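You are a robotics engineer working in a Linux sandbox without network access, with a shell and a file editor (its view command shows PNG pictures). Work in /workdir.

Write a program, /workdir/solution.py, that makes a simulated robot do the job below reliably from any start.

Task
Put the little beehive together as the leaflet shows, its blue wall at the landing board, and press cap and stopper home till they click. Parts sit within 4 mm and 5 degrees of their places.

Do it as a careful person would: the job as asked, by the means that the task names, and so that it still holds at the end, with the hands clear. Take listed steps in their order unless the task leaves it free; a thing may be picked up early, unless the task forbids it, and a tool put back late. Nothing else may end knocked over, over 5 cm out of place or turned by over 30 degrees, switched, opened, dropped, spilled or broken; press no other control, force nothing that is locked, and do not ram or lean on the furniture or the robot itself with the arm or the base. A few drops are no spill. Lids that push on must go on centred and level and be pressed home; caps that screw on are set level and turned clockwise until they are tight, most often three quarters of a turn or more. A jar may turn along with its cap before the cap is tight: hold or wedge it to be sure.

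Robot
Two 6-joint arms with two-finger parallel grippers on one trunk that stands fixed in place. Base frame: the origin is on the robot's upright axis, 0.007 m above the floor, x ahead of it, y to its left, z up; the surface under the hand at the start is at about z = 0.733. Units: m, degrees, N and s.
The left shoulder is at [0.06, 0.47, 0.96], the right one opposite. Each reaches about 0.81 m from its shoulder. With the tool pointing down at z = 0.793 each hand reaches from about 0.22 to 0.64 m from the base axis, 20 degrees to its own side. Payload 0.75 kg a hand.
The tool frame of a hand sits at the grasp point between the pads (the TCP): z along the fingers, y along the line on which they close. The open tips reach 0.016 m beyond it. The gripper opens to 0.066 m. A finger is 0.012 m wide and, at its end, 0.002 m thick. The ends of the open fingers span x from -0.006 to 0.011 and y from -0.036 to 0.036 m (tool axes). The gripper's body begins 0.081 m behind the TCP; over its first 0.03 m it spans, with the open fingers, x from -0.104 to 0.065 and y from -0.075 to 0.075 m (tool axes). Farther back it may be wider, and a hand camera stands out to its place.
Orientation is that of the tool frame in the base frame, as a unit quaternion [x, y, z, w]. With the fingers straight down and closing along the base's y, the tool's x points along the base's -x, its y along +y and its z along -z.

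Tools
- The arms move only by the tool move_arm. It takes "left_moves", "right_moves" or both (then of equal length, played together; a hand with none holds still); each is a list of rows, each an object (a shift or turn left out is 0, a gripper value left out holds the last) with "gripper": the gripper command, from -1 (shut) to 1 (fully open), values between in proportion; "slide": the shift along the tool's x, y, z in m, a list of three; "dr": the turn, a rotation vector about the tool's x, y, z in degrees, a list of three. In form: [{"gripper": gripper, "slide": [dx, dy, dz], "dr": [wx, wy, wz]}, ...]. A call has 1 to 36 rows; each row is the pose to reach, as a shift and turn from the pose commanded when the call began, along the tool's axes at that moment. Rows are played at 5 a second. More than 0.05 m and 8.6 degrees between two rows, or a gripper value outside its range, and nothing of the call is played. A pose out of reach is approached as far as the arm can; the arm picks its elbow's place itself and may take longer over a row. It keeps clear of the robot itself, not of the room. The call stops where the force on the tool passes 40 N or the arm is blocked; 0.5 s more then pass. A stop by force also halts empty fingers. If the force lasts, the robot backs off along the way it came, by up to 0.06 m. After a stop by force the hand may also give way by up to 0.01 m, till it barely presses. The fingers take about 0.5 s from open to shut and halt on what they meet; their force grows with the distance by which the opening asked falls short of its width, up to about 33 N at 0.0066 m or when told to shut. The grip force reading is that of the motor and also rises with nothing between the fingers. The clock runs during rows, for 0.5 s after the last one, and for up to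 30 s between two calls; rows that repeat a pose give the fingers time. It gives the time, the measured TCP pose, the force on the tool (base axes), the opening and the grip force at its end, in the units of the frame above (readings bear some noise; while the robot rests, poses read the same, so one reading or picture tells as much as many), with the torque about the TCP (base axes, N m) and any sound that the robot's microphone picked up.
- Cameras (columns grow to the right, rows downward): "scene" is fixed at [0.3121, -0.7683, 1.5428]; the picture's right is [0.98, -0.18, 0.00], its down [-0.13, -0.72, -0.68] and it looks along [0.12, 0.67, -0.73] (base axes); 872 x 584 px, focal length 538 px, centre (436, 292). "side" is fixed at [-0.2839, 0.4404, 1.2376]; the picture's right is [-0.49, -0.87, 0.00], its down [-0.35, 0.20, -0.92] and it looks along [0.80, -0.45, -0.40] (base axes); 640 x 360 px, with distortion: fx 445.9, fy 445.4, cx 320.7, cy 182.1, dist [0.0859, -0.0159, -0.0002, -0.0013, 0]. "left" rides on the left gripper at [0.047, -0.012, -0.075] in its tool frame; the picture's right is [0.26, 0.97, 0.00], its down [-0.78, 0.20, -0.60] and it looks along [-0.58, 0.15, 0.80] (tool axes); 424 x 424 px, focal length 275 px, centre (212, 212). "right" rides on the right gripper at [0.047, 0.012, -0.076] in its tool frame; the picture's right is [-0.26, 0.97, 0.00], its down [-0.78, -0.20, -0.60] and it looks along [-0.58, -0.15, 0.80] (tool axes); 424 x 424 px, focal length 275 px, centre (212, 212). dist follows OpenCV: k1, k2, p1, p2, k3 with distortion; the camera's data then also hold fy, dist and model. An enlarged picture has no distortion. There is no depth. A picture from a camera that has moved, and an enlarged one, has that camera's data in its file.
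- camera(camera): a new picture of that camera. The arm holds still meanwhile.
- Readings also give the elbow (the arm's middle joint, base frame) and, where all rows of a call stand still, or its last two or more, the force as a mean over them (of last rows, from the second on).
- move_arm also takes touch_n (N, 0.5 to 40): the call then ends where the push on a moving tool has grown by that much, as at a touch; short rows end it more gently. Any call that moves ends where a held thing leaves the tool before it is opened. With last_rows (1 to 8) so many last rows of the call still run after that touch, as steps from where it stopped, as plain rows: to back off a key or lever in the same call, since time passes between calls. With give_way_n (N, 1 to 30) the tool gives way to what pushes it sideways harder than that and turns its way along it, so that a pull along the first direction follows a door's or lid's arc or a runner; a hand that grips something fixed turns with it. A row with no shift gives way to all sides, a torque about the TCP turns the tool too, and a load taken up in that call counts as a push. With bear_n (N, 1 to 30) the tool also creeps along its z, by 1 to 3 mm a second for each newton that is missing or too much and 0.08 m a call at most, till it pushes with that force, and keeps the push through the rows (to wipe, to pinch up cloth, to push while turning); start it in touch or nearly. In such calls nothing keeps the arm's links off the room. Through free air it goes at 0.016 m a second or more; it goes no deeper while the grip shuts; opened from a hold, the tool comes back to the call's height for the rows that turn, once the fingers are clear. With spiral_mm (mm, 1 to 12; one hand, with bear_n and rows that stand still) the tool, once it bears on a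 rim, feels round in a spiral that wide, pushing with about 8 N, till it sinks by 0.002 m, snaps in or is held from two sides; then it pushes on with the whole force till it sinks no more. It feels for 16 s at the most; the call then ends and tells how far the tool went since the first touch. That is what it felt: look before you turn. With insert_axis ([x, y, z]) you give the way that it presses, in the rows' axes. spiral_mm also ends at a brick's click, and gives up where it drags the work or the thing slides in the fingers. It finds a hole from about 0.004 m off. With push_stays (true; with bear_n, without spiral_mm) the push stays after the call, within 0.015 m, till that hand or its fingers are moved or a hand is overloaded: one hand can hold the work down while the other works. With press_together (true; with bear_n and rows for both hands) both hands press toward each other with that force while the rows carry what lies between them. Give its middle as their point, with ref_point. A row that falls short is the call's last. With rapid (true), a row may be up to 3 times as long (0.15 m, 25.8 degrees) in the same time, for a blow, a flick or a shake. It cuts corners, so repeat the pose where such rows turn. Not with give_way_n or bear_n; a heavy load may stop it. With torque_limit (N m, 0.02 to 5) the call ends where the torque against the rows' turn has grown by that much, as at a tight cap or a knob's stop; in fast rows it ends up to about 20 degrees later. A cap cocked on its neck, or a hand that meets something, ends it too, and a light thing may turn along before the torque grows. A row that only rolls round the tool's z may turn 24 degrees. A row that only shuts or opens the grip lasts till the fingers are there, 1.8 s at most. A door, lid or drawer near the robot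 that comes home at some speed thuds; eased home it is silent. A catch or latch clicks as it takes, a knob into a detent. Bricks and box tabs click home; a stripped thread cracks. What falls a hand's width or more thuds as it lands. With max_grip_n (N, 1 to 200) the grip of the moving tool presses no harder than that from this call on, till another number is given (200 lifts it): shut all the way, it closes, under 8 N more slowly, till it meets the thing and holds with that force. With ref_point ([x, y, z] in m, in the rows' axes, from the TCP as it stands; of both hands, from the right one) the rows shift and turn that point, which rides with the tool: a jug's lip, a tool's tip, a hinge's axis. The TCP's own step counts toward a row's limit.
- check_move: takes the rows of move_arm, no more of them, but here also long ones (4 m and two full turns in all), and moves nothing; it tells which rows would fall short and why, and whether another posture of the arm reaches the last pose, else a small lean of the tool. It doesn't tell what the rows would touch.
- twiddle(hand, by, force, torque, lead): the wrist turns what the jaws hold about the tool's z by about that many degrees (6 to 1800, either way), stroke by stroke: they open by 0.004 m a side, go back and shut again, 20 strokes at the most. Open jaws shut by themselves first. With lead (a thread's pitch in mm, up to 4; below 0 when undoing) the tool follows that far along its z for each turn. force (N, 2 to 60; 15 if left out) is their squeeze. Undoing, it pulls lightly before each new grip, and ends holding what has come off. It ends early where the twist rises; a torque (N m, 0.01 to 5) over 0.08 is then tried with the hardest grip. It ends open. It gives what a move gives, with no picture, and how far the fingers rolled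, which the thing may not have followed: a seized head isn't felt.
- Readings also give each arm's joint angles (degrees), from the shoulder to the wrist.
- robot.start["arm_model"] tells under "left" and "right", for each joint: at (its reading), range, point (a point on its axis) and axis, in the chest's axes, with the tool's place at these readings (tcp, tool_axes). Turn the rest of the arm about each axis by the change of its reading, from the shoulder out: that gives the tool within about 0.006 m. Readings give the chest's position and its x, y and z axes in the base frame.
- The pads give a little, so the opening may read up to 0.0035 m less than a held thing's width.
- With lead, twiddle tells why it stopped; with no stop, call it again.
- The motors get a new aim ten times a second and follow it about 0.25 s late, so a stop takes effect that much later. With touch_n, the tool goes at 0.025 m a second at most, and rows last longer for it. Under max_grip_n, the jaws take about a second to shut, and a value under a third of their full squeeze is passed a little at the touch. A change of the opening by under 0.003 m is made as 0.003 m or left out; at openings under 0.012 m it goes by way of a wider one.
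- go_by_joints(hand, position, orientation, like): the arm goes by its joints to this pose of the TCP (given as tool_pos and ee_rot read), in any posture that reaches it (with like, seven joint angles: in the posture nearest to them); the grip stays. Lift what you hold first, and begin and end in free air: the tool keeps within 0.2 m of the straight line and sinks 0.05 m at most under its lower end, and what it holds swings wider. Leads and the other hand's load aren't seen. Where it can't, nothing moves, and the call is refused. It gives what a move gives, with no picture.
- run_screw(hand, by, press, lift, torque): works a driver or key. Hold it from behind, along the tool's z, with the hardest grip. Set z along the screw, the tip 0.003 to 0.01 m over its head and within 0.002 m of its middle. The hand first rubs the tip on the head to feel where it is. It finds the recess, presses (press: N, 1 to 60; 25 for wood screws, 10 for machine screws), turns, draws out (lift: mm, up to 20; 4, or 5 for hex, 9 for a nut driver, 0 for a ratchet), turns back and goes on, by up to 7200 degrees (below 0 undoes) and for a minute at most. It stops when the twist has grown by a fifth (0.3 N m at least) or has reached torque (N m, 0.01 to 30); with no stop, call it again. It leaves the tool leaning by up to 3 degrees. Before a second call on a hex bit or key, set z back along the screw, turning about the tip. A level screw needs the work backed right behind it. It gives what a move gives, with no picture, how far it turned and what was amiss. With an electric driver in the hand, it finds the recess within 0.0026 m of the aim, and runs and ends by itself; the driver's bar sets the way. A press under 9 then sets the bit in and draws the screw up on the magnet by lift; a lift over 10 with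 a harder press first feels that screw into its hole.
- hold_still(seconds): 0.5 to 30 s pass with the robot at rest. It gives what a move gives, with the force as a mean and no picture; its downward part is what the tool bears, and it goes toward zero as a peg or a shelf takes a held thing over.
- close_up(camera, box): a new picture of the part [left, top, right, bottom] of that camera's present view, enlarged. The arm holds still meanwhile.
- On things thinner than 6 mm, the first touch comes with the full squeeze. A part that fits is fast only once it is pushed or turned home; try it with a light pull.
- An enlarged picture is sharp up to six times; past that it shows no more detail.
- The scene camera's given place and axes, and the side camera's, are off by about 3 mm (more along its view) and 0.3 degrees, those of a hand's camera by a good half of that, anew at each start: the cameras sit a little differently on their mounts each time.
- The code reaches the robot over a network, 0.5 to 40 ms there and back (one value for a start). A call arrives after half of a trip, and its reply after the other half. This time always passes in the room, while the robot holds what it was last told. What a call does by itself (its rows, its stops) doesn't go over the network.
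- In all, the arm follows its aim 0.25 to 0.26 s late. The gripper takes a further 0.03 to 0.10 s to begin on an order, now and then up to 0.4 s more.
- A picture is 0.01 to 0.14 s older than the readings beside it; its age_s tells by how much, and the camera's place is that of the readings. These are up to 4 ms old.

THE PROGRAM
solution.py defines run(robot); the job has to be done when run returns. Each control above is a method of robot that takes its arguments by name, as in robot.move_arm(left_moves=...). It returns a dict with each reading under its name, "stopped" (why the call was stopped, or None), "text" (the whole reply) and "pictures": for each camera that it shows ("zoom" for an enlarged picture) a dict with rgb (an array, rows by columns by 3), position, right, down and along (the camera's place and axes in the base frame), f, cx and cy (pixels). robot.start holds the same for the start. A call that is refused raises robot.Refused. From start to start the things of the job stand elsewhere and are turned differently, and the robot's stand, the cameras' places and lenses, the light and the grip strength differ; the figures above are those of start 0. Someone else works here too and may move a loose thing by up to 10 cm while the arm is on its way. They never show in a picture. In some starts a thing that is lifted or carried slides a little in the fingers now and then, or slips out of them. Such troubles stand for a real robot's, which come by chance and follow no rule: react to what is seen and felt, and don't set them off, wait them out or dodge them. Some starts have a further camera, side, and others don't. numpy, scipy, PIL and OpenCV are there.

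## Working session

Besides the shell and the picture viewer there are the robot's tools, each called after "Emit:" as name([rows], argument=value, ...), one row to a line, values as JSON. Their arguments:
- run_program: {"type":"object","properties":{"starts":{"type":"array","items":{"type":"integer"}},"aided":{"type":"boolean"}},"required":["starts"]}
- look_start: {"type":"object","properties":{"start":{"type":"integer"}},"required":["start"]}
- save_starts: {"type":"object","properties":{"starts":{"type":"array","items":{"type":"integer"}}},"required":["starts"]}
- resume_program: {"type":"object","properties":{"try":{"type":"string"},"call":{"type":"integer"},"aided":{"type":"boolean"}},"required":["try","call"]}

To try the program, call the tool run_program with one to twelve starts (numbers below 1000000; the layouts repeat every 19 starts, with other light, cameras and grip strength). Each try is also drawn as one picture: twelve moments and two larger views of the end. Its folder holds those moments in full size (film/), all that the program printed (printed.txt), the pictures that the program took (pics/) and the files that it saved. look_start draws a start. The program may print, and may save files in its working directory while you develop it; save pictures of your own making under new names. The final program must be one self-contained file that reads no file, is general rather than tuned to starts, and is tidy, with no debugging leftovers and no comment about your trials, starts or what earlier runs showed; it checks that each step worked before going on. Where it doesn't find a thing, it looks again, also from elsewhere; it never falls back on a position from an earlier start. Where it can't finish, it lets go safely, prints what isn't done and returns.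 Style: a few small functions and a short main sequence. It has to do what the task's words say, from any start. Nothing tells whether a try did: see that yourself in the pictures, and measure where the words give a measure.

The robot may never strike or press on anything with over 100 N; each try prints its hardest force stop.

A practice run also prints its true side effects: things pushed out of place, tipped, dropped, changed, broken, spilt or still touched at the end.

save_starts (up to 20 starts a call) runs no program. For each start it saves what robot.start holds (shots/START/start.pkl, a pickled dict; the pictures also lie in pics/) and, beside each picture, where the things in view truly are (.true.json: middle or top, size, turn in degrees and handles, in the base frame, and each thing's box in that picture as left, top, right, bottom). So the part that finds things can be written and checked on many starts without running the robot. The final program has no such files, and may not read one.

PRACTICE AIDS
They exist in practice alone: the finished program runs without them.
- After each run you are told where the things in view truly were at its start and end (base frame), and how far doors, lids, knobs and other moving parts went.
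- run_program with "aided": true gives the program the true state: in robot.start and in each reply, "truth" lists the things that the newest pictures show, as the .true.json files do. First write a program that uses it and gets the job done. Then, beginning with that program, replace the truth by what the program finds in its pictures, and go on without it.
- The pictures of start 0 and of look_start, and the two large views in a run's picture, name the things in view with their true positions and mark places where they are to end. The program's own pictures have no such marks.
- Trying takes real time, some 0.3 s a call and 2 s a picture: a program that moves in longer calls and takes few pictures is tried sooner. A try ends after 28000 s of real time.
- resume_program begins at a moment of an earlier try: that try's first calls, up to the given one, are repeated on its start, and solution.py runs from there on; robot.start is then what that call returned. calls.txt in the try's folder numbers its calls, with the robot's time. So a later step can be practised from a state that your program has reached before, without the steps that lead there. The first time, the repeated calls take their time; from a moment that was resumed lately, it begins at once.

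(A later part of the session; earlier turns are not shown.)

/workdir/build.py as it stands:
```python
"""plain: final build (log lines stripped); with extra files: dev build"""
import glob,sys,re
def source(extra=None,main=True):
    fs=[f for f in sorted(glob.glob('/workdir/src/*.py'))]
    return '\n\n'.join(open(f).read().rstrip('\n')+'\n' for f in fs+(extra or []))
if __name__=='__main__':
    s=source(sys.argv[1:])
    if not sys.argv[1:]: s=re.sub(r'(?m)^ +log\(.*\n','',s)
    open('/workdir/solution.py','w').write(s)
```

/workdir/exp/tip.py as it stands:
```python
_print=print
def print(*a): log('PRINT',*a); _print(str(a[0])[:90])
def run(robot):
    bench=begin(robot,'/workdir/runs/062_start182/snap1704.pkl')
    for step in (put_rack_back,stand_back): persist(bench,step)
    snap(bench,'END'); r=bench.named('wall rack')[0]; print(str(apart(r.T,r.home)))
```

```bash
cd /workdir && diff -ru old/src_ctx17a src | head -300
```

```text
diff -ru old/src_ctx17a/b_parts.py src/b_parts.py
--- old/src_ctx17a/b_parts.py	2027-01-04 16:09:31.040794064 +0000
+++ src/b_parts.py	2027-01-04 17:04:49.462471512 +0000
@@ -100,7 +100,8 @@
 PINCHES = {  # the axis along which the fingers close, the width between them (none to push) and the points between their tips
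     "floor": [(axis, 28, grid((-101, 101), (-63, 63), 118)) for axis in "xy"],
     "wall rack": [("y", 9.4, grid((-40, 0, 40), -98.7, 11)),
-                  ("round", 0, grid((-70, 0, 70), (-116, 78), 8) + grid((-118, 118), (-75, -19, 37), 8) + grid((-78, 78), (-75, 25), 25))],
+                  ("round", 0, grid((-70, 0, 70), (-116, 78), 8) + grid((-118, 118), (-75, -19, 37), 8)
+                   + grid((-68, 68), 0, 25) + grid((-30, 30), (-88.2, -46.3), 25))],
     "blue wall": LONG_WALL_PINCHES, "white wall": LONG_WALL_PINCHES,
     "end wall": [("y", 10, grid((-40, -20, 0, 20, 40), 0, 90) + grid((-42, 42), 0, (24, 55, 72)))],
     "yellow slide": SLIDE_PINCHES, "green slide": SLIDE_PINCHES,
diff -ru old/src_ctx17a/k_dragging.py src/k_dragging.py
--- old/src_ctx17a/k_dragging.py	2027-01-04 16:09:31.040964204 +0000
+++ src/k_dragging.py	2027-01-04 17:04:49.462625343 +0000
@@ -50,11 +50,6 @@
     return total
 
 
-def traction(weight):
-    """How hard the finger tips have to press on a thing of this weight to draw it along."""
-    return 7 + 3.5 * weight
-
-
 class Handle:
     """A place by which an arm can drag a thing, with all its grips and the cost of taking each of them now."""
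 
@@ -65,12 +60,13 @@
         self.costs, self.grips = costs[fitting], [(k, options[j][0]) for j, k in zip(*np.nonzero(fitting))]
         self.holds = np.vstack([inv(ground.T) @ part.T @ grasps.askew(lean)[k] for (lean, _), k in zip(options, fitting)])
         self.needs = picking_needs(bench, part, ground, options, here)
-        weight = sum(HEFT.get(body.name, 0) for body in bench.group(ground))
-        self.press = traction(weight) * (part is ground and self.point[2] > ground.shape.high[2])
-        self.ground, self.footing = ground, FOOTING[ground.name] * MM * (2.5 if self.press else 1)
-        self.friction = max(0.8 * weight, 0.3 * self.press)
+        self.ground, self.footing = ground, FOOTING[ground.name] * MM
+        self.friction = 0.8 * sum(HEFT.get(body.name, 0) for body in bench.group(ground))
         self.toil = PULL_COST + (self.point - ground.shape.middle)[2] / (60 * MM)
+        self.hooked = part is ground and self.point[2] > ground.shape.high[2]  # with the shut fingers at the end of a pocket
         self.inward = (np.clip(self.point, ground.shape.low, ground.shape.high) - self.point) * [1, 1, 0]  # for a push
+        if self.hooked:
+            self.inward = np.array([np.copysign(28, self.point[0]), 0, -13]) * MM
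 
     def tipping(self, courses):
         """How hard a wall has to be held down, for the force with which it is drawn along its pocket."""
@@ -82,7 +78,7 @@
         """What a step costs on each of the courses, as the thing itself has them."""
         angle = lambda way: np.abs(np.angle(COURSES * (way @ [1, -1j, 0]))) / DEG
         return (np.interp(angle(self.ground.shape.middle - self.point), (0, 90), (0.3, 0))
-                + np.interp(angle(self.inward) * self.inward.any(), (15, 32, 33), (0, 0.6, BARRED))
+                + np.interp(angle(self.inward) * self.inward.any() / (1 + 2 * self.hooked), (15, 32, 33), (0, 0.6, BARRED))
                 + np.interp(self.tipping(COURSES), (0.35, 1, 1.01), (0, 1.6, BARRED)))
 
     def stiff(self):
@@ -119,9 +115,9 @@
         costs = np.array([pick_costs(bench, arm, part, 0, [option])[0] for option in options])
         for here in (places == np.unique(places, axis=0)[:, None]).all(2):
             found.append((costs[:, here].min(), arm, part, options, costs, here))
-    handles = [Handle(bench, ground, *rest) for cost, *rest in sorted(found, key=first)[:14] if np.isfinite(cost)]
+    handles = [Handle(bench, ground, *rest) for cost, *rest in sorted(found, key=first)[:14 if parts[1:] else 24] if np.isfinite(cost)]
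     handles += [handle.stiff() for handle in handles if racked(handle.part) and handle.point[1] < -80 * MM]
-    return [handle for handle in handles if handle.press < 25]
+    return [handle for handle in handles if handle.friction < 4 or not handle.hooked]
 
 
 def spots(poses, points):
@@ -262,7 +258,7 @@
     tools = tools[np.argmin(np.maximum(np.linalg.norm(wrists(tools) - arm.shoulder, axis=2).max(1), 0.59))]
     slid = np.diff(spots(way[[0, -1]], handle.ground.shape.centre))[0]
     push = handle.friction * slid / np.sqrt(abs(slid * (end - begin)))
-    press = handle.press + 0.5 * handle.tipping(push / (way[0, :2, 0] @ [1, 1j]))
+    press = 2 * handle.hooked + 0.5 * handle.tipping(push / (way[0, :2, 0] @ [1, 1j]))
     short = arm.haul(tools, np.array([push.real, push.imag, -press]), lead)
     return trail(handle, point, begin + spots(arm.T, PINCH * MM) - start)[-1], np.clip(0.8 * lead + 0.7 * short, -2 * DEG, 2 * DEG)
 
@@ -288,6 +284,8 @@
     holds = inv(ground.T) @ part.T @ np.array([grasps_of(part.name).askew(degrees)[k] for degrees in slants])
     holds = pose(0.7 * handle.inward) @ holds
     point = apply(holds[0], PINCH * MM)
+    if handle.hooked:
+        arm.glide(ground.T @ holds[0], 5, free=False)
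     slips = [*pivots(point, (0, -5, 5)), *(shift(y=y) for y in (-15, 15, 30) if racked(part))]
     for done, goal in enumerate(poses[:0:-3][::-1] if len(poses) > 1 else poses):
         way = trail(handle, point, spots(goal, point))
@@ -298,7 +296,7 @@
         locate(bench, ground, [*(T @ slip for slip in slips), *way[:2]])
         log('   stage', offset(way[0], way[-1])[[0, 1, 5]] * SC[[0, 1, 5]], 'went', offset(way[0], ground.T)[[0, 1, 5]] * SC[[0, 1, 5]], 'footing', handle.footing, 'crept', (apply(inv(ground.T) @ arm.T, PINCH * MM) - point) * 1e3)
         crept = (apply(inv(ground.T) @ arm.T, PINCH * MM) - point) * [1, not racked(part), 1]
-        if np.linalg.norm(crept) > 9 * MM + np.linalg.norm(handle.inward):
+        if np.linalg.norm(crept) > (22 if handle.inward.any() else 9) * MM:
             if racked(part):
                 ease_back(bench, arm, part, k, pose(-ground.T[:3, :3] @ crept) @ arm.T)
             break
diff -ru old/src_ctx17a/k_flat.py src/k_flat.py
--- old/src_ctx17a/k_flat.py	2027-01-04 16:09:31.040948334 +0000
+++ src/k_flat.py	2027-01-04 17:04:38.548631136 +0000
@@ -49,7 +49,7 @@
             if np.isfinite(cost):
                 park(bench, bench.other(arm))
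                 touch_top(bench, arm, part, hand[:3, :3], aside)
-                arm.haul([step @ arm.T], traction(HEFT.get(part.name, 0)) * (0.3 * course - UP))
+                arm.haul([step @ arm.T], (7 + 3.5 * HEFT.get(part.name, 0)) * (0.3 * course - UP))
                 turned = pivots(apply(arm.T, PINCH * MM), (0, -12, 12, -25, 25)) @ step @ part.T
                 look_after(bench, arm, part, [*turned, *line(step @ part.T, part.T, 12, 5)])
                 return True
```

```bash
cd /workdir && cat src/k_dragging.py src/l_main.py
```

```text
# ---------------------------------------------------------------- drawing things within reach

FOOTING = {"floor": 115, "wall rack": 90, "roof": 120}  # how far the friction under a thing reaches from its middle (mm)
OUT_OF_REACH, PULL_COST, BARRED, STEPS = 25, 3, 500, 26
SLANTS = (10, 18, 25, 32, 38)  # how far the fingers may lean that drag the rack by a wall
COURSES = np.exp(1j * np.arange(0, 360, 5) * DEG)


def wrists(tools):
    return tools[..., :3, 3] - HAND_LENGTH * tools[..., :3, 2]


@functools.cache
def placing_needs(place):
    """Where over the floor a wrist may be to set a part in, and at what cost."""
    part, grasps = Body(place.name, SHAPES[place.name], np.eye(4)), grasps_of(place.name)
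    hive = [Body("floor", SHAPES["floor"], np.eye(4))]
    hive += [Body(done.name, SHAPES[done.name], done.seats[0]) for done in LEAFLET[:LEAFLET.index(place)]]
    hands, options = hand_balls(grasps.width + 5), []
    for seat in place.seats[:2]:
        cost = grasps.price + slant_cost(part, grasps.T, seat) + nearness_cost(placed(shift(z=place.drop) @ seat @ grasps.T, hands), hive)
        options.append(np.c_[wrists(shift(z=place.entry + HOVER) @ seat @ grasps.T), cost][cost < cost.min() + 5])
    return np.unique(np.vstack(options).round(3), axis=0)


def picking_needs(bench, part, ground, options=None, chosen=True):
    """Where over its ground a wrist may be to pinch a part, and at what cost."""
    grasps, needs = grasps_of(part.name), []
    for degrees, price in options or leans(part):
        k = np.isfinite(grasps.spans(degrees)) & chosen
        tools, hands = part.T @ grasps.askew(degrees)[k], hand_balls(grasps.spans(degrees)[k] + 8)
        cost = nearness_cost(placed(tools, hands), [bench.table, *(b for b in bench.group(ground) if b is not part)])
        cost += 2 * price + grasps.price[k] + twist_cost(part, grasps.T[k], tools) * (not options) + 4 * (1 + tools[:, 2, 2]) ** 2
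        needs.append(np.c_[wrists(inv(ground.T) @ tools), cost][cost < 2 * OUT_OF_REACH])
    return np.unique(np.vstack(needs).round(3), axis=0)


def reach_cost(arms, needs, poses):
    """For each pose of a level ground, how hard it is for the arms to meet all these needs."""
    if len(poses) > 2000:
        return np.concatenate([reach_cost(arms, needs, half) for half in np.array_split(poses, 2)])
    shoulders = np.array([arm.shoulder for arm in arms]) - poses[:, None, :3, 3]
    shoulders, total = np.float32(shoulders @ poses[:, :3, :3]), 0
    for options in map(np.float32, needs):
        at = options[:, :3]
        span = np.sqrt((shoulders ** 2).sum(2)[..., None] + (at ** 2).sum(1) - 2 * shoulders @ at.T)
        span += 2.3 * np.maximum(shoulders[:1, :, 2:] - at[:, 2] + 0.02, 0) ** 2  # the upper arm does not go below the level
        over = np.maximum(span - 0.545, 0)
        total += (options[:, 3] + np.where(span < 0.592, (over / 0.028) ** 2, OUT_OF_REACH + 300 * (over - 0.04))).min((1, 2), initial=1e4)
    return total


class Handle:
    """A place by which an arm can drag a thing, with all its grips and the cost of taking each of them now."""

    def __init__(self, bench, ground, arm, part, options, costs, here):
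        grasps = grasps_of(part.name)
        self.arm, self.part, self.point = arm, part, (inv(ground.T) @ part.T @ grasps.at[here.argmax()])[:3, 3]
        fitting = np.isfinite([grasps.spans(lean) for lean, _ in options]) & here
        self.costs, self.grips = costs[fitting], [(k, options[j][0]) for j, k in zip(*np.nonzero(fitting))]
        self.holds = np.vstack([inv(ground.T) @ part.T @ grasps.askew(lean)[k] for (lean, _), k in zip(options, fitting)])
        self.needs = picking_needs(bench, part, ground, options, here)
        self.ground, self.footing = ground, FOOTING[ground.name] * MM
        self.friction = 0.8 * sum(HEFT.get(body.name, 0) for body in bench.group(ground))
        self.toil = PULL_COST + (self.point - ground.shape.middle)[2] / (60 * MM)
        self.hooked = part is ground and self.point[2] > ground.shape.high[2]  # with the shut fingers at the end of a pocket
        self.inward = (np.clip(self.point, ground.shape.low, ground.shape.high) - self.point) * [1, 1, 0]  # for a push
        if self.hooked:
            self.inward = np.array([np.copysign(28, self.point[0]), 0, -13]) * MM

    def tipping(self, courses):
        """How hard a wall has to be held down, for the force with which it is drawn along its pocket."""
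        x, _, z = self.point
        return racked(self.part) * np.abs(courses.real) * (z - 20 * MM) / (self.part.shape.high[0] - np.sign(courses.real) * x)

    @property
    def awkward(self):
        """What a step costs on each of the courses, as the thing itself has them."""
        angle = lambda way: np.abs(np.angle(COURSES * (way @ [1, -1j, 0]))) / DEG
        return (np.interp(angle(self.ground.shape.middle - self.point), (0, 90), (0.3, 0))
                + np.interp(angle(self.inward) * self.inward.any() / (1 + 2 * self.hooked), (15, 32, 33), (0, 0.6, BARRED))
                + np.interp(self.tipping(COURSES), (0.35, 1, 1.01), (0, 1.6, BARRED)))

    def stiff(self):
        """The same handle, with the wrist keeping the thing from turning as it would."""
        handle = copy.copy(self)
        handle.footing, handle.toil = 2.5 * self.footing, self.toil + PULL_COST
        return handle

    def like(self, other):
        return self.footing == other.footing and np.allclose(self.point, other.point)

    def reaches(self, arm, poses, obstacles):
        """Which grips an arm can have at which poses of the thing."""
        postures = backward(arm.shoulder, poses @ self.holds[:, None])
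        clear = np.isfinite(strain(postures))
        clear[clear] = room(arm.balls(postures[clear], 30), obstacles) > 8 * MM
        return clear

    def best_grip(self, bench, poses, obstacles):
        """How many of these poses the best grip reaches, how many all grips of both arms reach, and that grip."""
        own, others = [self.reaches(arm, poses, obstacles) for arm in (self.arm, bench.other(self.arm))]
        reached = np.cumprod(own, 1).sum(1)
        best = np.argmin(self.costs + (reached < len(poses)) * PULL_COST + 10 / (reached + 0.01))
        return reached[best], np.cumprod((own | others).sum(0) > 2).sum(), (self, *self.grips[best])


def drag_handles(bench, ground):
    """The best places by which a thing can be dragged."""
    parts, found = [body for body in bench.group(ground) if body.name.endswith(("floor", "roof", "wall", "rack", "board"))], []
    for part, arm in itertools.product(parts, bench.arms):
        options, places = [(degrees, price / 3) for degrees, price in leans(part)], grasps_of(part.name).at[:, :3, 3]
        if racked(part):
            options = [(int(sign * slant - lean_of(part)), (slant - SLANTS[0]) / 4) for slant in SLANTS for sign in (-1, 1)]
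        costs = np.array([pick_costs(bench, arm, part, 0, [option])[0] for option in options])
        for here in (places == np.unique(places, axis=0)[:, None]).all(2):
            found.append((costs[:, here].min(), arm, part, options, costs, here))
    handles = [Handle(bench, ground, *rest) for cost, *rest in sorted(found, key=first)[:14 if parts[1:] else 24] if np.isfinite(cost)]
    handles += [handle.stiff() for handle in handles if racked(handle.part) and handle.point[1] < -80 * MM]
    return [handle for handle in handles if handle.friction < 4 or not handle.hooked]


def spots(poses, points):
    """Where over the table these points of a stack of frames are, as complex numbers."""
    return ((poses[..., :2, :3] @ points[..., None])[..., 0] + poses[..., :2, 3]) @ [1, 1j]


def pivots(point, yaws):
    """Turns about the upright through a point."""
    return np.array([pose(point) @ turn("z", yaw) @ pose(-point) for yaw in yaws])


def drawn(ground, footings, poses, points, steps):
    """The poses that a thing comes to when a point of it is drawn by a short step."""
    hand = spots(poses, points)
    lever = hand - spots(poses, ground.shape.centre)
    swing = (lever.conj() * steps).imag / (footings ** 2 + np.abs(lever) ** 2)
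    origin, M = hand * (1 - np.exp(1j * swing)) + steps, np.zeros_like(poses) + np.eye(4)
    M[..., :3, :3], M[..., 0, 3], M[..., 1, 3] = about("z", swing), origin.real, origin.imag
    return M @ poses


def trail(handle, point, goal):
    """The poses that a thing goes through when a point of it is drawn straight to a spot."""
    poses = [handle.ground.T]
    for left in (3, 2, 1):
        poses.append(drawn(handle.ground, handle.footing, poses[-1], point, (goal - spots(poses[-1], point)) / left))
    return np.array(poses)


class Hindrances:
    """The things on the table and the mat's edge (None), as a dragged thing meets them, with the price of each."""

    def __init__(self, bench, ground, movable):
        self.rim = outline(ground.shape, ground.T)
        self.bodies = [None, *(body for body in bench.resting(*bench.group(ground)) if not body.base)]
        maps = [distances(footprint(body.shape, [body.T])) if body else bench.mat_room() for body in self.bodies]
        self.maps = np.int8(np.clip(np.stack(maps, -1), -99, 99))
        self.prices = np.array([3 + min(least_pick_cost(bench, body), BARRED) + (body.shape.radius / (38 * MM)) ** 2
                                if body in movable else BARRED for body in self.bodies])
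        self.elbow_room = [40 if body in movable and body.shape.radius < 0.1 else 0 for body in self.bodies]
        self.at_first = np.maximum(self.gaps(ground.T), np.where(self.prices < 8, 14, -99))

    def gaps(self, poses):
        return self.maps[cells(placed(np.float32(poses), self.rim))].min(-2)

    def met(self, poses, step):
        """Which of them are in the way to these poses, and which would be too near if the thing stayed there."""
        gaps = self.gaps(poses)
        return gaps < np.minimum(self.at_first - 4 + step / 2, 12), gaps < np.minimum(self.at_first - 4, self.elbow_room)


def spread_drags(bench, ground, handles, hindrances):
    """Grows the ways to drag a thing step by step. Gives for each pose its handle, its way, its cost and what has to go."""
    choice = np.repeat(np.arange(len(handles)), 12)
    poses, course = np.tile(ground.T, (len(choice), 1, 1)), np.arange(len(choice)) * 30 * DEG
    struck, ways = np.zeros((len(choice), 1), bool), np.zeros((len(choice), STEPS), int)
    points, footings, awkward, toil = map(np.array, zip(*((h.point, h.footing, h.awkward, h.toil) for h in handles)))
    toil, effort, seen = toil[choice], np.zeros(len(choice)), np.zeros(0)
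    for step in range(STEPS):
        k = np.repeat(np.arange(len(choice)), 12000 // max(len(choice), 1))
        choice, course, effort, ways = choice[k], course[k] + bench.random.normal(0, 0.35, len(k)), effort[k], ways[k]
        poses = drawn(ground, footings[choice], poses[k], points[choice], 15 * MM * np.exp(1j * course))
        middles, (passing, staying) = spots(poses, ground.shape.middle), hindrances.met(poses, step)
        yaws, struck = np.arctan2(poses[:, 1, 0], poses[:, 0, 0]), struck[k] | passing
        toil = toil[k] + 0.1 + 0.04 * step + awkward[choice, np.int32(np.rint((course - yaws) / (5 * DEG))) % len(COURSES)]
        prices = struck @ hindrances.prices
        marks = np.c_[middles.real, middles.imag, yaws, course, choice, prices] / [0.01, 0.01, 0.08, 1.5, 1, 5]
        marks = np.rint(marks) @ 200.0 ** np.arange(6)
        k = np.argsort(toil + 0.3 * effort)
        k = k[np.unique(marks[k], return_index=True)[1]]
        k = bench.random.permutation(k[(prices[k] + toil[k] < BARRED) & ~np.isin(marks[k], seen)])[:4000]
        for j, handle in enumerate(handles):
            mine = k[choice[k] == j]
            effort[mine] = np.maximum(effort[mine], reach_cost(bench.arms, [handle.needs], poses[mine]))
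        k = k[effort[k] < OUT_OF_REACH]
        choice, course, effort, ways, poses, struck, toil = (values[k] for values in (choice, course, effort, ways, poses, struck, toil))
        ways[:, step:], seen = len(seen) + np.arange(len(k))[:, None], np.r_[seen, marks[k]]
        yield poses, choice, ways, toil + 0.3 * effort + (struck | staying[k]) @ hindrances.prices, struck | staying[k]


def later_pick_cost(bench, part, site):
    """How hard a part will be to pick up once the hive stands at this site."""
    later, part = copy.copy(bench), copy.copy(part)
    later.bodies = [Body("hive", HIVE, site), *(body for body in bench.bodies if body.name not in ("floor", part.name))]
    face_arms(later, part)
    return least_pick_cost(later, part)


class Goal:
    """What a thing is dragged for: a quick estimate of what its poses cost, and a check of the pose that it has."""

    def __init__(self, ground, estimate, enough, check=lambda: 0):
        self.ground, self.estimate, self.enough, self.check = ground, estimate, enough, check

    def cost(self, bench, T):
        group, now = bench.group(self.ground), self.ground.T
        move(group, T)
        checked = self.check()
        move(group, now)
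        return max(checked, self.estimate(T[None])[0])


def plan_drag(bench, goal, movable):
    """The best way to drag a thing; None if there is no need or no gain.

    Gives the first grip, the poses of the whole way, how many of them that grip reaches, and the loose things in the way.
    """
    ground, now = goal.ground, goal.cost(bench, goal.ground.T)
    if now * bench.urgency < goal.enough or not (handles := drag_handles(bench, ground)):
        return None
    hindrances = Hindrances(bench, ground, movable)
    poses, choice, ways, cost, struck = map(np.concatenate, zip(*spread_drags(bench, ground, handles, hindrances)))
    cost, after = cost / bench.urgency, goal.estimate(poses)
    near = lambda k: np.linalg.norm((poses - poses[k])[:, :2, ::3] * [0.15, 1], axis=(1, 2)) < 22 * MM
    for _ in range(120):
        if (cost + after).min(initial=now) >= 0.9 * now:
            break
        end = np.argmin(cost + after)
        way, loose = np.unique(ways[end]), list(itertools.compress(hindrances.bodies, struck[end]))
        obstacles, alike = [TRUNK, *bench.resting(*bench.group(ground), *loose)], filter(handles[choice[end]].like, handles)
        reached, covered, grip = max((handle.best_grip(bench, poses[way], obstacles) for handle in alike), key=first)
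        if (stuck := max(covered, reached) if reached > 1 else reached) < len(way):
            cost[(near(way[stuck])[ways] if stuck > 2 else ways == way[stuck]).any(1) & (choice == choice[end])] = np.inf
        elif (truly := goal.cost(bench, poses[end])) > after[end] + 2:
            after = np.maximum(after, truly * near(end))
        else:
            log('   drag plan', ground.name, 'merit %.1f from %.1f' % (truly, now), offset(ground.T, poses[end])[[0, 1, 5]] * SC[[0, 1, 5]], reached, 'of', len(way), 'try', _, len(poses), [b.name for b in loose])
            return grip, poses[way], reached, loose
    return None


def pull(handle, way, holds, lead):
< truncated lines 254-271 >
...10, 24)).any():
        seize(arm, wall, k)
        raise Trouble(f"the {wall.name} has come out of the rack")


def drag(bench, grip, poses):
    """Pinches a thing and draws it over the mat by stages, looking after each; the wrist turns along with it."""
    (handle, k, lean), lead = grip, 0
    arm, part, ground = handle.arm, handle.part, handle.ground
    park(bench, bench.other(arm))
    slant = lean_of(part) + lean if racked(part) else lean
    pinch(bench, arm, part, k, lean)
    slants = np.linspace(np.copysign(SLANTS[0], slant), slant, 6) - lean_of(part) if racked(part) else np.linspace(0, slant, 6)
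    holds = inv(ground.T) @ part.T @ np.array([grasps_of(part.name).askew(degrees)[k] for degrees in slants])
    holds = pose(0.7 * handle.inward) @ holds
    point = apply(holds[0], PINCH * MM)
    if handle.hooked:
        arm.glide(ground.T @ holds[0], 5, free=False)
    slips = [*pivots(point, (0, -5, 5)), *(shift(y=y) for y in (-15, 15, 30) if racked(part))]
    for done, goal in enumerate(poses[:0:-3][::-1] if len(poses) > 1 else poses):
        way = trail(handle, point, spots(goal, point))
        spare = room(placed(way, ground.shape.balls), bench.resting(*bench.group(ground)), 7 * MM)
        if done and (spare.min() < spare[0] - 3 * MM or apart(way[-1], goal)[1] > 15):
            break
        T, lead = pull(handle, way, holds, lead)
        locate(bench, ground, [*(T @ slip for slip in slips), *way[:2]])
        log('   stage', offset(way[0], way[-1])[[0, 1, 5]] * SC[[0, 1, 5]], 'went', offset(way[0], ground.T)[[0, 1, 5]] * SC[[0, 1, 5]], 'footing', handle.footing, 'crept', (apply(inv(ground.T) @ arm.T, PINCH * MM) - point) * 1e3)
        crept = (apply(inv(ground.T) @ arm.T, PINCH * MM) - point) * [1, not racked(part), 1]
        if np.linalg.norm(crept) > (22 if handle.inward.any() else 9) * MM:
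            if racked(part):
                ease_back(bench, arm, part, k, pose(-ground.T[:3, :3] @ crept) @ arm.T)
            break
    let_go(bench, arm, part)
    locate(bench, ground, [ground.T @ slip for slip in slips])
    log('   DRAGGED', offset(poses[-1], ground.T) * SC)


# ---------------------------------------------------------------- making room

def free_seats(bench, arm, part, attitude, swept):
    """Poses on the bare mat, clear of the swept area and apart from each other, that suit a part, with their costs."""
    taken = np.any([footprint(body.shape, [body.T]) for body in bench.resting(part)], 0)
    spare = np.minimum(np.minimum(distances(swept) - 10, distances(taken)), bench.mat_room() - 15 + part.shape.radius / (6 * MM))
    turned = [bench.table.T @ turn("z", heading(part.T @ inv(attitude)) + yaw) @ attitude for yaw in range(-90, 91, 15)]
    seats = (np.array([pose(spot) for spot in GROUND[::4, ::4][spare[::4, ::4] > 20]])[:, None] @ turned).reshape(-1, 4, 4)
    gap = spare[cells(placed(np.float32(seats), outline(part.shape, attitude)))].min(1)
    few = bench.random.permutation(np.nonzero(gap > 12)[0])[:3000]
    seats, gap, model = seats[few], gap[few], Body(part.name, part.shape, turned[0])
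    cost = reach_cost([arm], [picking_needs(bench, model, bench.table)], seats @ inv(model.T) @ bench.table.T)
    cost += (np.maximum(50 - gap, 0) / 25) ** 2 + np.linalg.norm((seats - part.T) * [0.3, 0.3, 0.3, 4], axis=(1, 2))
    for _ in range(30):
        if cost.min(initial=np.inf) < 15:
            k = cost.argmin()
            yield cost[k], seats[k]
            cost[np.linalg.norm((seats - seats[k]) * ([part.shape.radius / 2] * 3 + [1]), axis=(1, 2)) < 40 * MM] = np.inf


def possible_holds(bench, arm, part):
    """The holds that an arm can get on a part, from the table or by hand-overs, with their widths and costs."""
    grasps, holder = grasps_of(part.name), part.base
    if holder not in bench.arms:
        return grasps.T, grasps.width, pick_costs(bench, arm, part)[0]
    costs = HAND_OVER_COST * (1 + len(part.misses)) + grasps.beside(holder.hold, holder.gap)
    if arm is not holder:
        return grasps.T, grasps.width, costs
    costs = HAND_OVER_COST + (costs[:, None] + grasps.pairs).min(0)
    return np.vstack([[arm.hold], grasps.T]), np.r_[arm.gap, grasps.width], np.r_[0, costs]


def resting_attitudes(bench, part):
    """How a part may be put on the table, each with its cost; at the worst, as it hangs in the hand."""
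    attitudes = [(max(lying(part.shape), key=lambda T: T[2, :3] @ part.T[2, :3]), 0), (attitudes_of(part.name, fallen=False)[0], 0)]
    if part.base in bench.arms:
        hanging = Body(part.name, part.shape, turn("y", 180) @ inv(part.base.hold))
        attitudes.append((pose(-np.r_[hanging.middle[:2], hanging.corners[:, 2].min()]) @ hanging.T, 20))
    return attitudes


def waiting_place(bench, part, swept, site):
    """The spot on the table from which a part can best be fetched later, with the cost of putting it there."""
    best, held = (np.inf, None), part.base in bench.arms
    builder = min(bench.arms, key=lambda arm: np.linalg.norm(arm.shoulder - site[:3, 3]))
    for arm in sorted(bench.arms, key=lambda arm: (arm is not part.base, arm is not builder)):
        holds, widths, picks = possible_holds(bench, arm, part)
        picks += HAND_OVER_COST * (arm is not builder)
        few = picks < picks.min() + (20 if held else 6)
        for attitude, price in resting_attitudes(bench, part):
            for cost, seat in free_seats(bench, arm, part, attitude, swept):
                if cost + price + picks.min() < best[0]:
                    place = Place(part.name, [seat], entry=10)
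                    cost += price + (picks[few] + place_costs(bench, arm, part, place, holds[few], widths[few])[0]).min()
                    if cost < best[0]:
                        later = later_pick_cost(bench, Body(part.name, part.shape, seat), site)
                        best = min(best, (cost + (min(later, BARRED) if held else later), place), key=first)
    return best


def set_aside(bench, part, swept, site):
    """Gets a loose thing out of the swept area and out of the hive's shadow; tells whether it was moved."""
    cost, place = waiting_place(bench, part, swept, site)
    if part.name == "roof" and not part.base and cost > 8:
        goal, away = picking_goal(bench, part, site), distances(swept)
        overlap = lambda poses: np.maximum(20 - away[cells(placed(np.float32(poses), outline(part.shape, part.T)))].min(1), 0)
        if bring(bench, Goal(part, lambda poses: goal.estimate(poses) + 2 * overlap(poses), 10, goal.check), swept):
            return True
    if place:
        put_down(bench, fetch(bench, part, place), place)
    return place is not None


def fetch_hemmed_in(bench, swept, site):
    """Moves the loose parts that would be much harder to get at once the hive stands at this site."""
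    for part in bench.loose():
        if part.middle[0] < TRUNK.shape.high[0]:
            bring_part(bench, part)
        if later_pick_cost(bench, part, site) > least_pick_cost(bench, part) + 5:
            set_aside(bench, part, swept, site)


def bring(bench, goal, reserved=False):
    """Drags a thing, in as many pulls as are of use, to where its pose has the least cost; tells whether it was moved."""
    ground, movable, moved = goal.ground, bench.loose(), False
    for _ in range(8):
        if not (plan := plan_drag(bench, goal, movable)):
            break
        grip, poses, reached, loose = plan
        swept, site = footprint(ground.shape, poses) | reserved, poses[-1] if ground is bench.floor else bench.floor.T
        for part in sorted(loose, key=lambda body: (body.shape.radius < 0.1, body.name == "roof", least_pick_cost(bench, body))):
            if not set_aside(bench, part, swept, site):
                movable.remove(part)
                break
        else:
            if ground is bench.floor:
                fetch_hemmed_in(bench, swept, site)
            drag(bench, grip, poses[:reached])
            moved = True
    return moved


def picking_goal(bench, ground, site):
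    """To get at the roof, or at all the walls in their rack, with the hive at this site."""
    parts = bench.group(ground)[1:] or [ground]
    needs = [picking_needs(bench, part, ground) for part in parts]
    ground.home = ground.T if ground.home is None else ground.home
    bother = lambda poses: racked(parts[0]) * np.interp(straying(ground, poses), (0, 0.3, 20), (0, 4, 10))
    return Goal(ground, lambda poses: reach_cost(bench.arms, needs, poses) + bother(poses), 10,
                lambda: sum(min(later_pick_cost(bench, part, site), OUT_OF_REACH) for part in parts))


def rack_way(bench):
    """A map of where the wall rack would be drawn if the hive were out of the way."""
    without = copy.copy(bench)
    without.bodies = bench.resting(bench.floor)
    plans = [plan_drag(without, picking_goal(without, rack, np.eye(4)), without.loose()) for rack in bench.named("wall rack")]
    return footprint(SHAPES["wall rack"], [T for plan in plans if plan for T in plan[1]])


def shadow_cost(bench, part):
    """Gives a quick estimate, for poses of the hive, of how much they add to the cost of picking up a part."""
    without, grasps, options = copy.copy(bench), grasps_of(part.name), [(2 * OUT_OF_REACH, distances(bench.mat & False))]
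    without.bodies = bench.resting(*bench.group(bench.floor))
    face_arms(without, part)
    for arm in bench.arms:
        costs, leans = pick_costs(without, arm, part)
        for k in np.argsort(costs)[:min(np.isfinite(costs).sum(), 30):2]:
            tools = part.T @ grasps.askew(leans[k])[k] @ [np.eye(4), shift(z=-50)]
            balls = arm.balls(backward(arm.shoulder, tools), grasps.width[k] + 8).reshape(-1, 4)
            balls, covered = balls[balls[:, 2] - balls[:, 3] < bench.table.T[2, 3] + HIVE.high[2]], np.zeros_like(bench.mat, np.uint8)
            for row, column, radius in zip(*cells(balls), balls[:, 3]):
                cv2.circle(covered, (int(column), int(row)), int(radius / CELL), 1, -1)
            options.append((costs[k], distances(covered > 0)))
    ends = lambda poses: cells(placed(poses, np.array([(-40, 0, 0, 0), (40, 0, 0, 0)]) * MM))
    least = min(map(first, options))
    return lambda poses: np.min([cost + np.maximum(122 - away[ends(poses)].min(1), 0) for cost, away in options], 0) - least


def bring_hive(bench, part, place):
    """Sees to it that the arms get to the hive's empty places, this one above all, and to the parts round it."""
    floor, needs = bench.floor, [placing_needs(empty) for empty in LEAFLET if not empty.part]
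    begun = len(bench.group(floor)) > 1
    shadows = [shadow_cost(bench, body) for body in bench.loose() if (body is part or not begun) and least_pick_cost(bench, body) > 10]
    reach = lambda poses: 1.5 * reach_cost(bench.arms, needs, poses) + sum(shadow(poses) for shadow in shadows)
    check = lambda: 2 * min(OUT_OF_REACH, *map(np.min, onward_costs(bench, part, place, 0).values()))
    if begun:
        bring(bench, Goal(floor, reach, 1.8 * OUT_OF_REACH, check))
    else:
        away = distances(rack_way(bench))
        bring(bench, Goal(floor, lambda poses: reach(poses) + np.maximum(160 - away[cells(poses[:, :3, 3])], 0) / 2, 26, check))
        fetch_hemmed_in(bench, footprint(floor.shape, [floor.T]), floor.T)


def straying(body, poses):
    """By how much these poses of a thing that is no part of the hive lie too far from where it stood."""
    away = np.linalg.norm((poses - body.home) @ np.r_[body.shape.middle, 1], axis=1) / (30 * MM)
    turned = np.linalg.norm((poses - body.home)[:, :2, 0], axis=1) / (18 * DEG)
    return np.linalg.norm(np.maximum([away, turned], 1) - 1, axis=0)


def put_rack_back(bench):
    """Slides the emptied wall rack back to where it stood."""
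    for rack in bench.named("wall rack"):
        if rack.home is not None:
            bring(bench, Goal(rack, lambda poses: np.interp(straying(rack, poses), (0, 0.3, 20), (0, 25, 300)), 24))
# ---------------------------------------------------------------- the job

def free_hand(bench, arm):
    """After a mishap: finds out whether a hand still has its part, and gets it clear of things."""
    part = arm.held
    if part:
        arm.grip(0)
        if arm.clicked:
            part.base = bench.floor
        if arm.gap > 0.8 and part.base is arm:
            lift_clear(bench, arm, 96)
            return locate(bench, part, swings(arm, arm.hold))
        arm.held = None
        if part.base is arm:
            bench.lose(part)
    if arm.shut or clearance(bench, arm, backward(arm.shoulder, arm.T[None]))[0] < 15 * MM:
        let_go(bench, arm, part)
    if arm.T[2, 3] < bench.table.T[2, 3] + 0.18:
        lift_clear(bench, arm, 96)


def recover(bench):
    for arm in sorted(bench.arms, key=lambda arm: arm.held is not None):
        free_hand(bench, arm)
    take_stock(bench)


def persist(bench, step, *arguments):
    """Does a step, and after each mishap sorts things out and tries it again; tells whether it got done."""
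    for attempt in range(12):
        bench.wary = attempt < 8
        try:
            if attempt:
                recover(bench)
            step(bench, *arguments)
            return True
        except (Trouble, bench.robot.Refused) as trouble:
            print(trouble)
    return False


def empty_hands(bench, wanted=None):
    """Puts down what the hands hold, but for the wanted part."""
    for arm in bench.arms:
        if arm.held not in (None, wanted) and not set_aside(bench, arm.held, footprint(HIVE, [bench.floor.T]), bench.floor.T):
            raise Trouble(f"there is no room for the {arm.held.name}")


def fill(bench, place):
    """Gets a part of the right kind into a place of the hive."""
    spare = [part for part in bench.named(place.name) if all(part is not other.part for other in LEAFLET)]
    if not spare:
        raise Trouble(f"the {place.name} is not to be seen")
    place.base = bench.floor
    part = max(spare, key=lambda part: (part.base is place.base, part.base in bench.arms, not part.base, part.middle[0]))
    if not place.holds(part) or place.clicks and not any(arm.clicked for arm in bench.arms):
        empty_hands(bench, part)
        for body in bench.loose():
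            face_arms(bench, body)
        bring_hive(bench, part, place)
        bring_part(bench, part)
        set_in(bench, fetch(bench, part, place), place)
    place.part, part.base, bench.urgency = part, place.base, 1
    for arm in bench.arms:
        arm.clicked = False


def stand_back(bench):
    for arm in bench.arms:
        park(bench, arm)


def run(robot):
    bench = Bench(robot)
    if persist(bench, survey):
        for place in LEAFLET:
            if not persist(bench, fill, place):
                break
    for step in (empty_hands, put_rack_back, stand_back):
        persist(bench, step)
    missing = [place.name for place in LEAFLET if not place.part]
    print("Not fitted: " + ", ".join(missing) if missing else "The hive is put together.")
```

```bash
cd /workdir && python3 build.py exp/devkit.py exp/tip.py && sed -n 250,273p src/k_dragging.py && cat exp/devkit.py | head -80
```

```text
    return None


def pull(handle, way, holds, lead):
    """Takes a thing through some poses by the first of the holds that reaches; gives its likely pose and the joints' next lead."""
    arm, point = handle.arm, apply(holds[0], PINCH * MM)
    start, (begin, end) = spots(arm.T, PINCH * MM), spots(way[[0, -1]], point)
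    tools = pose(np.array([(start - begin).real, (start - begin).imag, 0])) @ way[1:] @ holds[:, None]
    tools = tools[np.argmin(np.maximum(np.linalg.norm(wrists(tools) - arm.shoulder, axis=2).max(1), 0.59))]
    slid = np.diff(spots(way[[0, -1]], handle.ground.shape.centre))[0]
    push = handle.friction * slid / np.sqrt(abs(slid * (end - begin)))
    press = 2 * handle.hooked + 0.5 * handle.tipping(push / (way[0, :2, 0] @ [1, 1j]))
    short = arm.haul(tools, np.array([push.real, push.imag, -press]), lead)
    return trail(handle, point, begin + spots(arm.T, PINCH * MM) - start)[-1], np.clip(0.8 * lead + 0.7 * short, -2 * DEG, 2 * DEG)


def ease_back(bench, arm, wall, k, tool):
    """Takes the hand back with a wall that may have tipped up in its pocket; if the wall has come out, the hand keeps it."""
    arm.glide(tool, 4, free=False)
    seats = [leaning(wall, degrees) for degrees in (-8, 0, 8)]
    look_among(bench, wall, swings(arm, grasps_of(wall.name).T[k]), seats)
    if np.greater(apart(wall.T, seats[1]), (10, 24)).any():
        seize(arm, wall, k)
        raise Trouble(f"the {wall.name} has come out of the rack")
import pickle,time,os,sys,traceback
np.set_printoptions(precision=1,suppress=True,linewidth=220)
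SC=np.array([1e3]*3+[1/DEG]*3)
_T0=time.time()
def log(*a):
    with open('log.txt','a') as f: __import__('builtins').print(f'[{PX.n if PX else 0} {time.time()-_T0:.0f}]',*a,file=f)
PX=None
class Proxy:
    def __init__(s,r,n=0): s.r=r; s.start=r.start; s.Refused=r.Refused; s.n=n; s.last=r.start
    def __getattr__(s,k):
        if k.startswith('__'): raise AttributeError(k)
        def f(**kw):
            s.n+=1; o=getattr(s.r,k)(**kw)
            if 'clock' in o: s.last=o
            extra=[l for l in o['text'].split('\n') if l and 'joints allow' not in l and not l.startswith(('clock','left_','right_','chest','stops so far'))]
            if extra and (k not in('camera','close_up') or 'heard' in o['text']): log(k,extra)
            return o
        return f
NAMES={'hive floor':'floor','blue front wall':'blue wall','white back wall':'white wall','end wall':'end wall','yellow entrance slide':'yellow slide','green vent slide':'green slide','comb frame':'frame','black feeder':'feeder','sugar slab':'slab','crown board':'crown board','queen cage':'cage','hive roof':'roof'}
def from_truth(bench,TT):
    B=[]
    for t in TT:
        n=NAMES[t['name']]; S=SHAPES[n]
        B.append(Body(n,S,pose(t['centre'])@turn('z',t['yaw'])@turn('x',-90 if t['tilt']==90 else t['tilt'])@pose(-S.middle)))
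    g=lambda n:[b for b in B if b.name==n][0]
    wr=Body('wall rack',SHAPES['wall rack'],g('blue wall').T@shift(z=-6)); fr=Body('frame rack',SHAPES['frame rack'],g('slab').T@shift(z=-6))
    bench.table.T=shift(z=g('floor').T[2,3]/MM)
    for b in B:
        if 'wall' in b.name: b.base=wr
        if b.name in('frame','slab','feeder') and b.T[2,3]>bench.table.T[2,3]+0.003: b.base=fr
    bench.bodies=B+[wr,fr]
def overlay(view,bodies,others=(),k=1,spacing=4):
    im=cv2.resize(view.rgb,None,fx=k,fy=k,interpolation=cv2.INTER_CUBIC)
    px=visible_edges(view,bodies,others,spacing)[1]
    for p in (px+0.5)*k-0.5: cv2.circle(im,(int(p[0]*16),int(p[1]*16)),8,(255,0,255),-1,cv2.LINE_AA,4)
    return im
_shoot,_look=Bench.shoot,Bench.look
SHOTS=[]
def shoot_(s,*a,**k):
    v=_shoot(s,*a,**k); SHOTS.append(v); return v
def slim(v): return dict(rgb=cv2.imencode('.png',v.rgb)[1],T=v.T,f=v.f,c=v.centre,cast=v.cast)
def look_(s,part,*a,**k):
    SHOTS.clear(); b4={o:o.T for o in s.arms}; P={b:b.T for b in s.bodies}; t=time.process_time()
    sup=_look(s,part,*a,**k)
    log('look',part.name,'%.2f/%d'%sup[part],'moved',offset(P[part],part.T)*SC,*[f'{o.side} {offset(b4[o],o.T)*SC}' for o in s.arms if np.abs(offset(b4[o],o.T)*SC).max()>0.5],len(SHOTS),'views','all %.2f'%(sum(a*n for a,n in sup.values())/max(1,sum(n for a,n in sup.values()))),'cpu %.1f'%(time.process_time()-t))
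    rb=[b for arm in s.arms for b in arm.bodies()]
    pickle.dump(dict(views=[slim(v) for v in SHOTS],bodies=[(b.name,b.T,P[b]) for b in s.bodies],part=s.bodies.index(part),robot=[(b.name,b.T) for b in rb],truth=PX.last.get('truth')),open(f'look{PX.n:04d}.pkl','wb'))
    return sup
Bench.shoot,Bench.look=shoot_,look_
_settle=Arm.settle
def settle_(s,T,*a,**k):
    n=PX.n; r=_settle(s,T,*a,**k); log('settle',s.side,PX.n-n,'calls miss %.2f'%r,offset(s.T,T)*SC); return r
Arm.settle=settle_
class _P(pickle.Pickler):
    def persistent_id(s,o):
        if isinstance(o,Proxy): return 'robot'
        if isinstance(o,Shape): return next((k for k,v in {**SHAPES,'TABLE':TABLE}.items() if v is o))
        if isinstance(o,type) and globals().get(o.__name__) is o: return 'class '+o.__name__
class _U(pickle.Unpickler):
    def persistent_load(s,k): return PX if k=='robot' else globals()[k[6:]] if k.startswith('class ') else {**SHAPES,'TABLE':TABLE}[k]
def snap(bench,tag=''):
    log('SNAP',tag,'call',PX.n,'clock',PX.last['clock']); _P(open(f'snap{PX.n:04d}.pkl','wb')).dump((PX.n,bench,[(p.base,p.part) for p in LEAFLET]))
def begin(robot,resume=None):
    global PX
    PX=Proxy(robot)
    if resume:
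        PX.n,bench,L=_U(open(resume,'rb')).load()
        for p,l in zip(LEAFLET,L): p.base,p.part=l
        return bench
    return Bench(PX)
def state(arm,tag,T=None): log(tag,arm.side,'gap %.1f'%arm.gap,'F',arm.force,'grip',PX.last[arm.side+'_grasp_force'],'' if T is None else offset(arm.T,T)*SC)
_find=Search.go_on
def find(s,owner,view):
    t=time.process_time(); m=_find(s,owner,view); b=s.body
    log('find',b.name,owner.side,m,'%.2f'%s.merit,b.middle*1e3,'%.0f'%heading(b.T),'tilt %.0f'%(np.arccos(np.clip(b.T[2,2],-1,1))/DEG),'cpu %.1f'%(time.process_time()-t)); return m
Search.go_on=find
_glance=Bench.glance
def dump(s,P=None,part=0):
    rb=[b for arm in s.arms for b in arm.bodies()]
    pickle.dump(dict(views=[slim(v) for v in SHOTS],bodies=[(b.name,b.T,(P or {}).get(b,b.T)) for b in s.bodies],part=part,robot=[(b.name,b.T) for b in rb],truth=PX.last.get('truth')),open(f'look{PX.n:04d}.pkl','wb'))
```

Emit:
resume_program(try="062_start182", call=1704, aided=true)

```text
start 182: the program ran to its end; ended at 1686 s after 246 calls; force stops 0; side effects: none; picture: runs/063_start182/film.png
truly, at the start (base frame, m): hive floor middle [0.594, -0.09, 0.803], turned -127.0 degrees; blue front wall middle [0.766, 0.121, 0.794], turned -123.0 degrees; white back wall middle [0.808, 0.093, 0.794], turned -123.0 degrees; end wall middle [0.728, 0.146, 0.794], turned -123.0 degrees; end wall middle [0.692, 0.169, 0.794], turned -123.0 degrees; yellow entrance slide middle [0.414, -0.212, 0.744], turned 126.0 degrees; green vent slide middle [0.528, 0.047, 0.739], turned 96.0 degrees; comb frame middle [0.671, 0.323, 0.784], turned -126.0 degrees; comb frame middle [0.645, 0.287, 0.784], turned -126.0 degrees; comb frame middle [0.619, 0.252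, 0.784], turned -126.0 degrees; comb frame middle [0.593, 0.216, 0.784], turned -126.0 degrees; black feeder middle [0.566, 0.178, 0.784], turned -126.0 degrees; sugar slab middle [0.539, 0.141, 0.779], turned -126.0 degrees; crown board middle [0.243, -0.262, 0.747], turned -115.0 degrees; queen cage middle [0.383, 0.041, 0.77], turned 149.0 degrees; hive roof middle [0.413, -0.391, 0.769], turned -139.0 degrees
truly, at the end (base frame, m): hive floor middle [0.451, -0.298, 0.803], turned -146.0 degrees; blue front wall middle [0.424, -0.257, 0.818], turned -146.0 degrees; white back wall middle [0.495, -0.361, 0.818], turned 34.0 degrees; end wall middle [0.542, -0.252, 0.818], turned 124.0 degrees; end wall middle [0.375, -0.365, 0.818], turned -56.0 degrees; yellow entrance slide middle [0.416, -0.245, 0.805], turned -146.0 degrees; green vent slide middle [0.502, -0.373, 0.805], turned 34.0 degrees; comb frame middle [0.517, -0.269, 0.818], turned -146.0 degrees; comb frame middle [0.43, -0.328, 0.818], turned -146.0 degrees; comb frame middle [0.489, -0.29, 0.818], turned -146.0 degrees; comb frame middle [0.459, -0.309, 0.818], turned 34.0 degrees; black feeder middle [0.401, -0.347, 0.818], turned -146.0 degrees; sugar slab middle [0.402, -0.348, 0.817], turned 34.0 degrees; queen cage middle [0.474, -0.299, 0.848], turned 139.0 degrees; hive roof middle [0.46, -0.309, 0.892], turned 34.0 degrees; pink cage cap middle [0.474, -0.299, 0.883], turned -138.0 degrees
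(np.float64(61.29727901973843), np.float64(8.48193932412242))
```

```bash
cd /workdir && grep -E "drag plan|stage|DRAGGED|PRINT|pinch" runs/063_start182/log.txt | cut -c1-220 | head -50
```

```text
[1704 1299]    drag plan wall rack merit 66.4 from 120.3 [113.6  45.6 -14.7] 5 of 14 try 10 14599 []
[1725 1323]    stage [21.4 -6.7  7.2] went [25.5 -7.8  7.6] footing 0.09 crept [-0.3 -0.2 -0. ]
[1733 1335]    stage [33.6 -0.7  7. ] went [35.2 -2.8  6.9] footing 0.09 crept [-0.1 -0.1 -0.2]
[1742 1344]    DRAGGED [ 2.2 -3.8 -0.3  0.   0.  -1. ]
[1742 1345]    drag plan wall rack merit 57.2 from 106.8 [ 52.2  73.8 -52.3] 7 of 12 try 6 10383 []
[1767 1371]    stage [ 19.9  17.4 -18.9] went [24.4 11.9 -6.4] footing 0.09 crept [-0.4  3.3  5.5]
[1776 1382]    stage [  7.9  36.5 -19.7] went [18.8 30.2 -6.4] footing 0.09 crept [-0.1  3.2  6. ]
[1785 1391]    DRAGGED [18.1 -3.8  0.2  0.   0.  16.7]
[1785 1392]    drag plan wall rack merit 46.7 from 76.8 [ 17.8  55.  -29.9] 6 of 7 try 1 9092 []
[1805 1412]    stage [  8.2  21.6 -13.1] went [10.7  9.2 -3. ] footing 0.09 crept [-3.6  4.7  9.2]
[1814 1423]    stage [  7.3  43.8 -18.4] went [17.1 30.4 -7.4] footing 0.09 crept [-4.1  8.4 15.2]
[1823 1431]    DRAGGED [ 16.6 -11.3  -0.3   0.    0.   14.8]
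[1823 1432]    drag plan wall rack merit 25.6 from 52.5 [ 27.6  43.2 -23.1] 7 of 7 try 0 2438 []
[1845 1455]    stage [ 23.2   8.8 -17.8] went [30.2 -7.9 -7.3] footing 0.09 crept [-4.5  6.2  7.9]
[1851 1462]    stage [  4.6  51.8 -11.9] went [ 0.1 -0.4 -0. ] footing 0.09 crept [-87.  -21.2  -7.6]
[1859 1468]    DRAGGED [  3.  -51.7   0.    0.    0.   15.8]
[1859 1469]    drag plan wall rack merit 30.8 from 49.7 [-18.4  52.8  -5.1] 4 of 4 try 1 526 []
[1877 1488]    stage [-13.3  54.6  -2.3] went [-4.3 12.5  0.7] footing 0.09 crept [-36.6 -31.4  -7.9]
[1886 1496]    DRAGGED [ 14.2 -41.1   0.1   0.    0.    5.8]
[1886 1497]    drag plan wall rack merit 14.0 from 45.1 [  5.2  45.3 -16.6] 5 of 5 try 0 1203 []
[1907 1518]    stage [-5.7 26.6 -1.9] went [-5.  12.8  0.2] footing 0.09 crept [-1.4 -1.9  9. ]
[1915 1531]    stage [ 13.8  31.9 -14.9] went [16.6  6.3 -3.7] footing 0.09 crept [-3.6  2.5  4.8]
[1923 1540]    DRAGGED [  9.7 -25.7   0.    0.    0.   12.2]
[1923 1541]    drag plan wall rack merit 0.0 from 34.0 [-7.1 40.  -6.4] 3 of 3 try 1 1344 []
[1941 1559]    stage [-3.  41.1 -4.2] went [-0.  -0.5  0. ] footing 0.09 crept [-55.9 -24.3  11.5]
[1949 1568]    DRAGGED [  7.  -40.4  -0.    0.    0.    6.3]
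[1950 1574] PRINT (np.float64(61.29727901973843), np.float64(8.48193932412242))
```

View /workdir/runs/063_start182/film.png

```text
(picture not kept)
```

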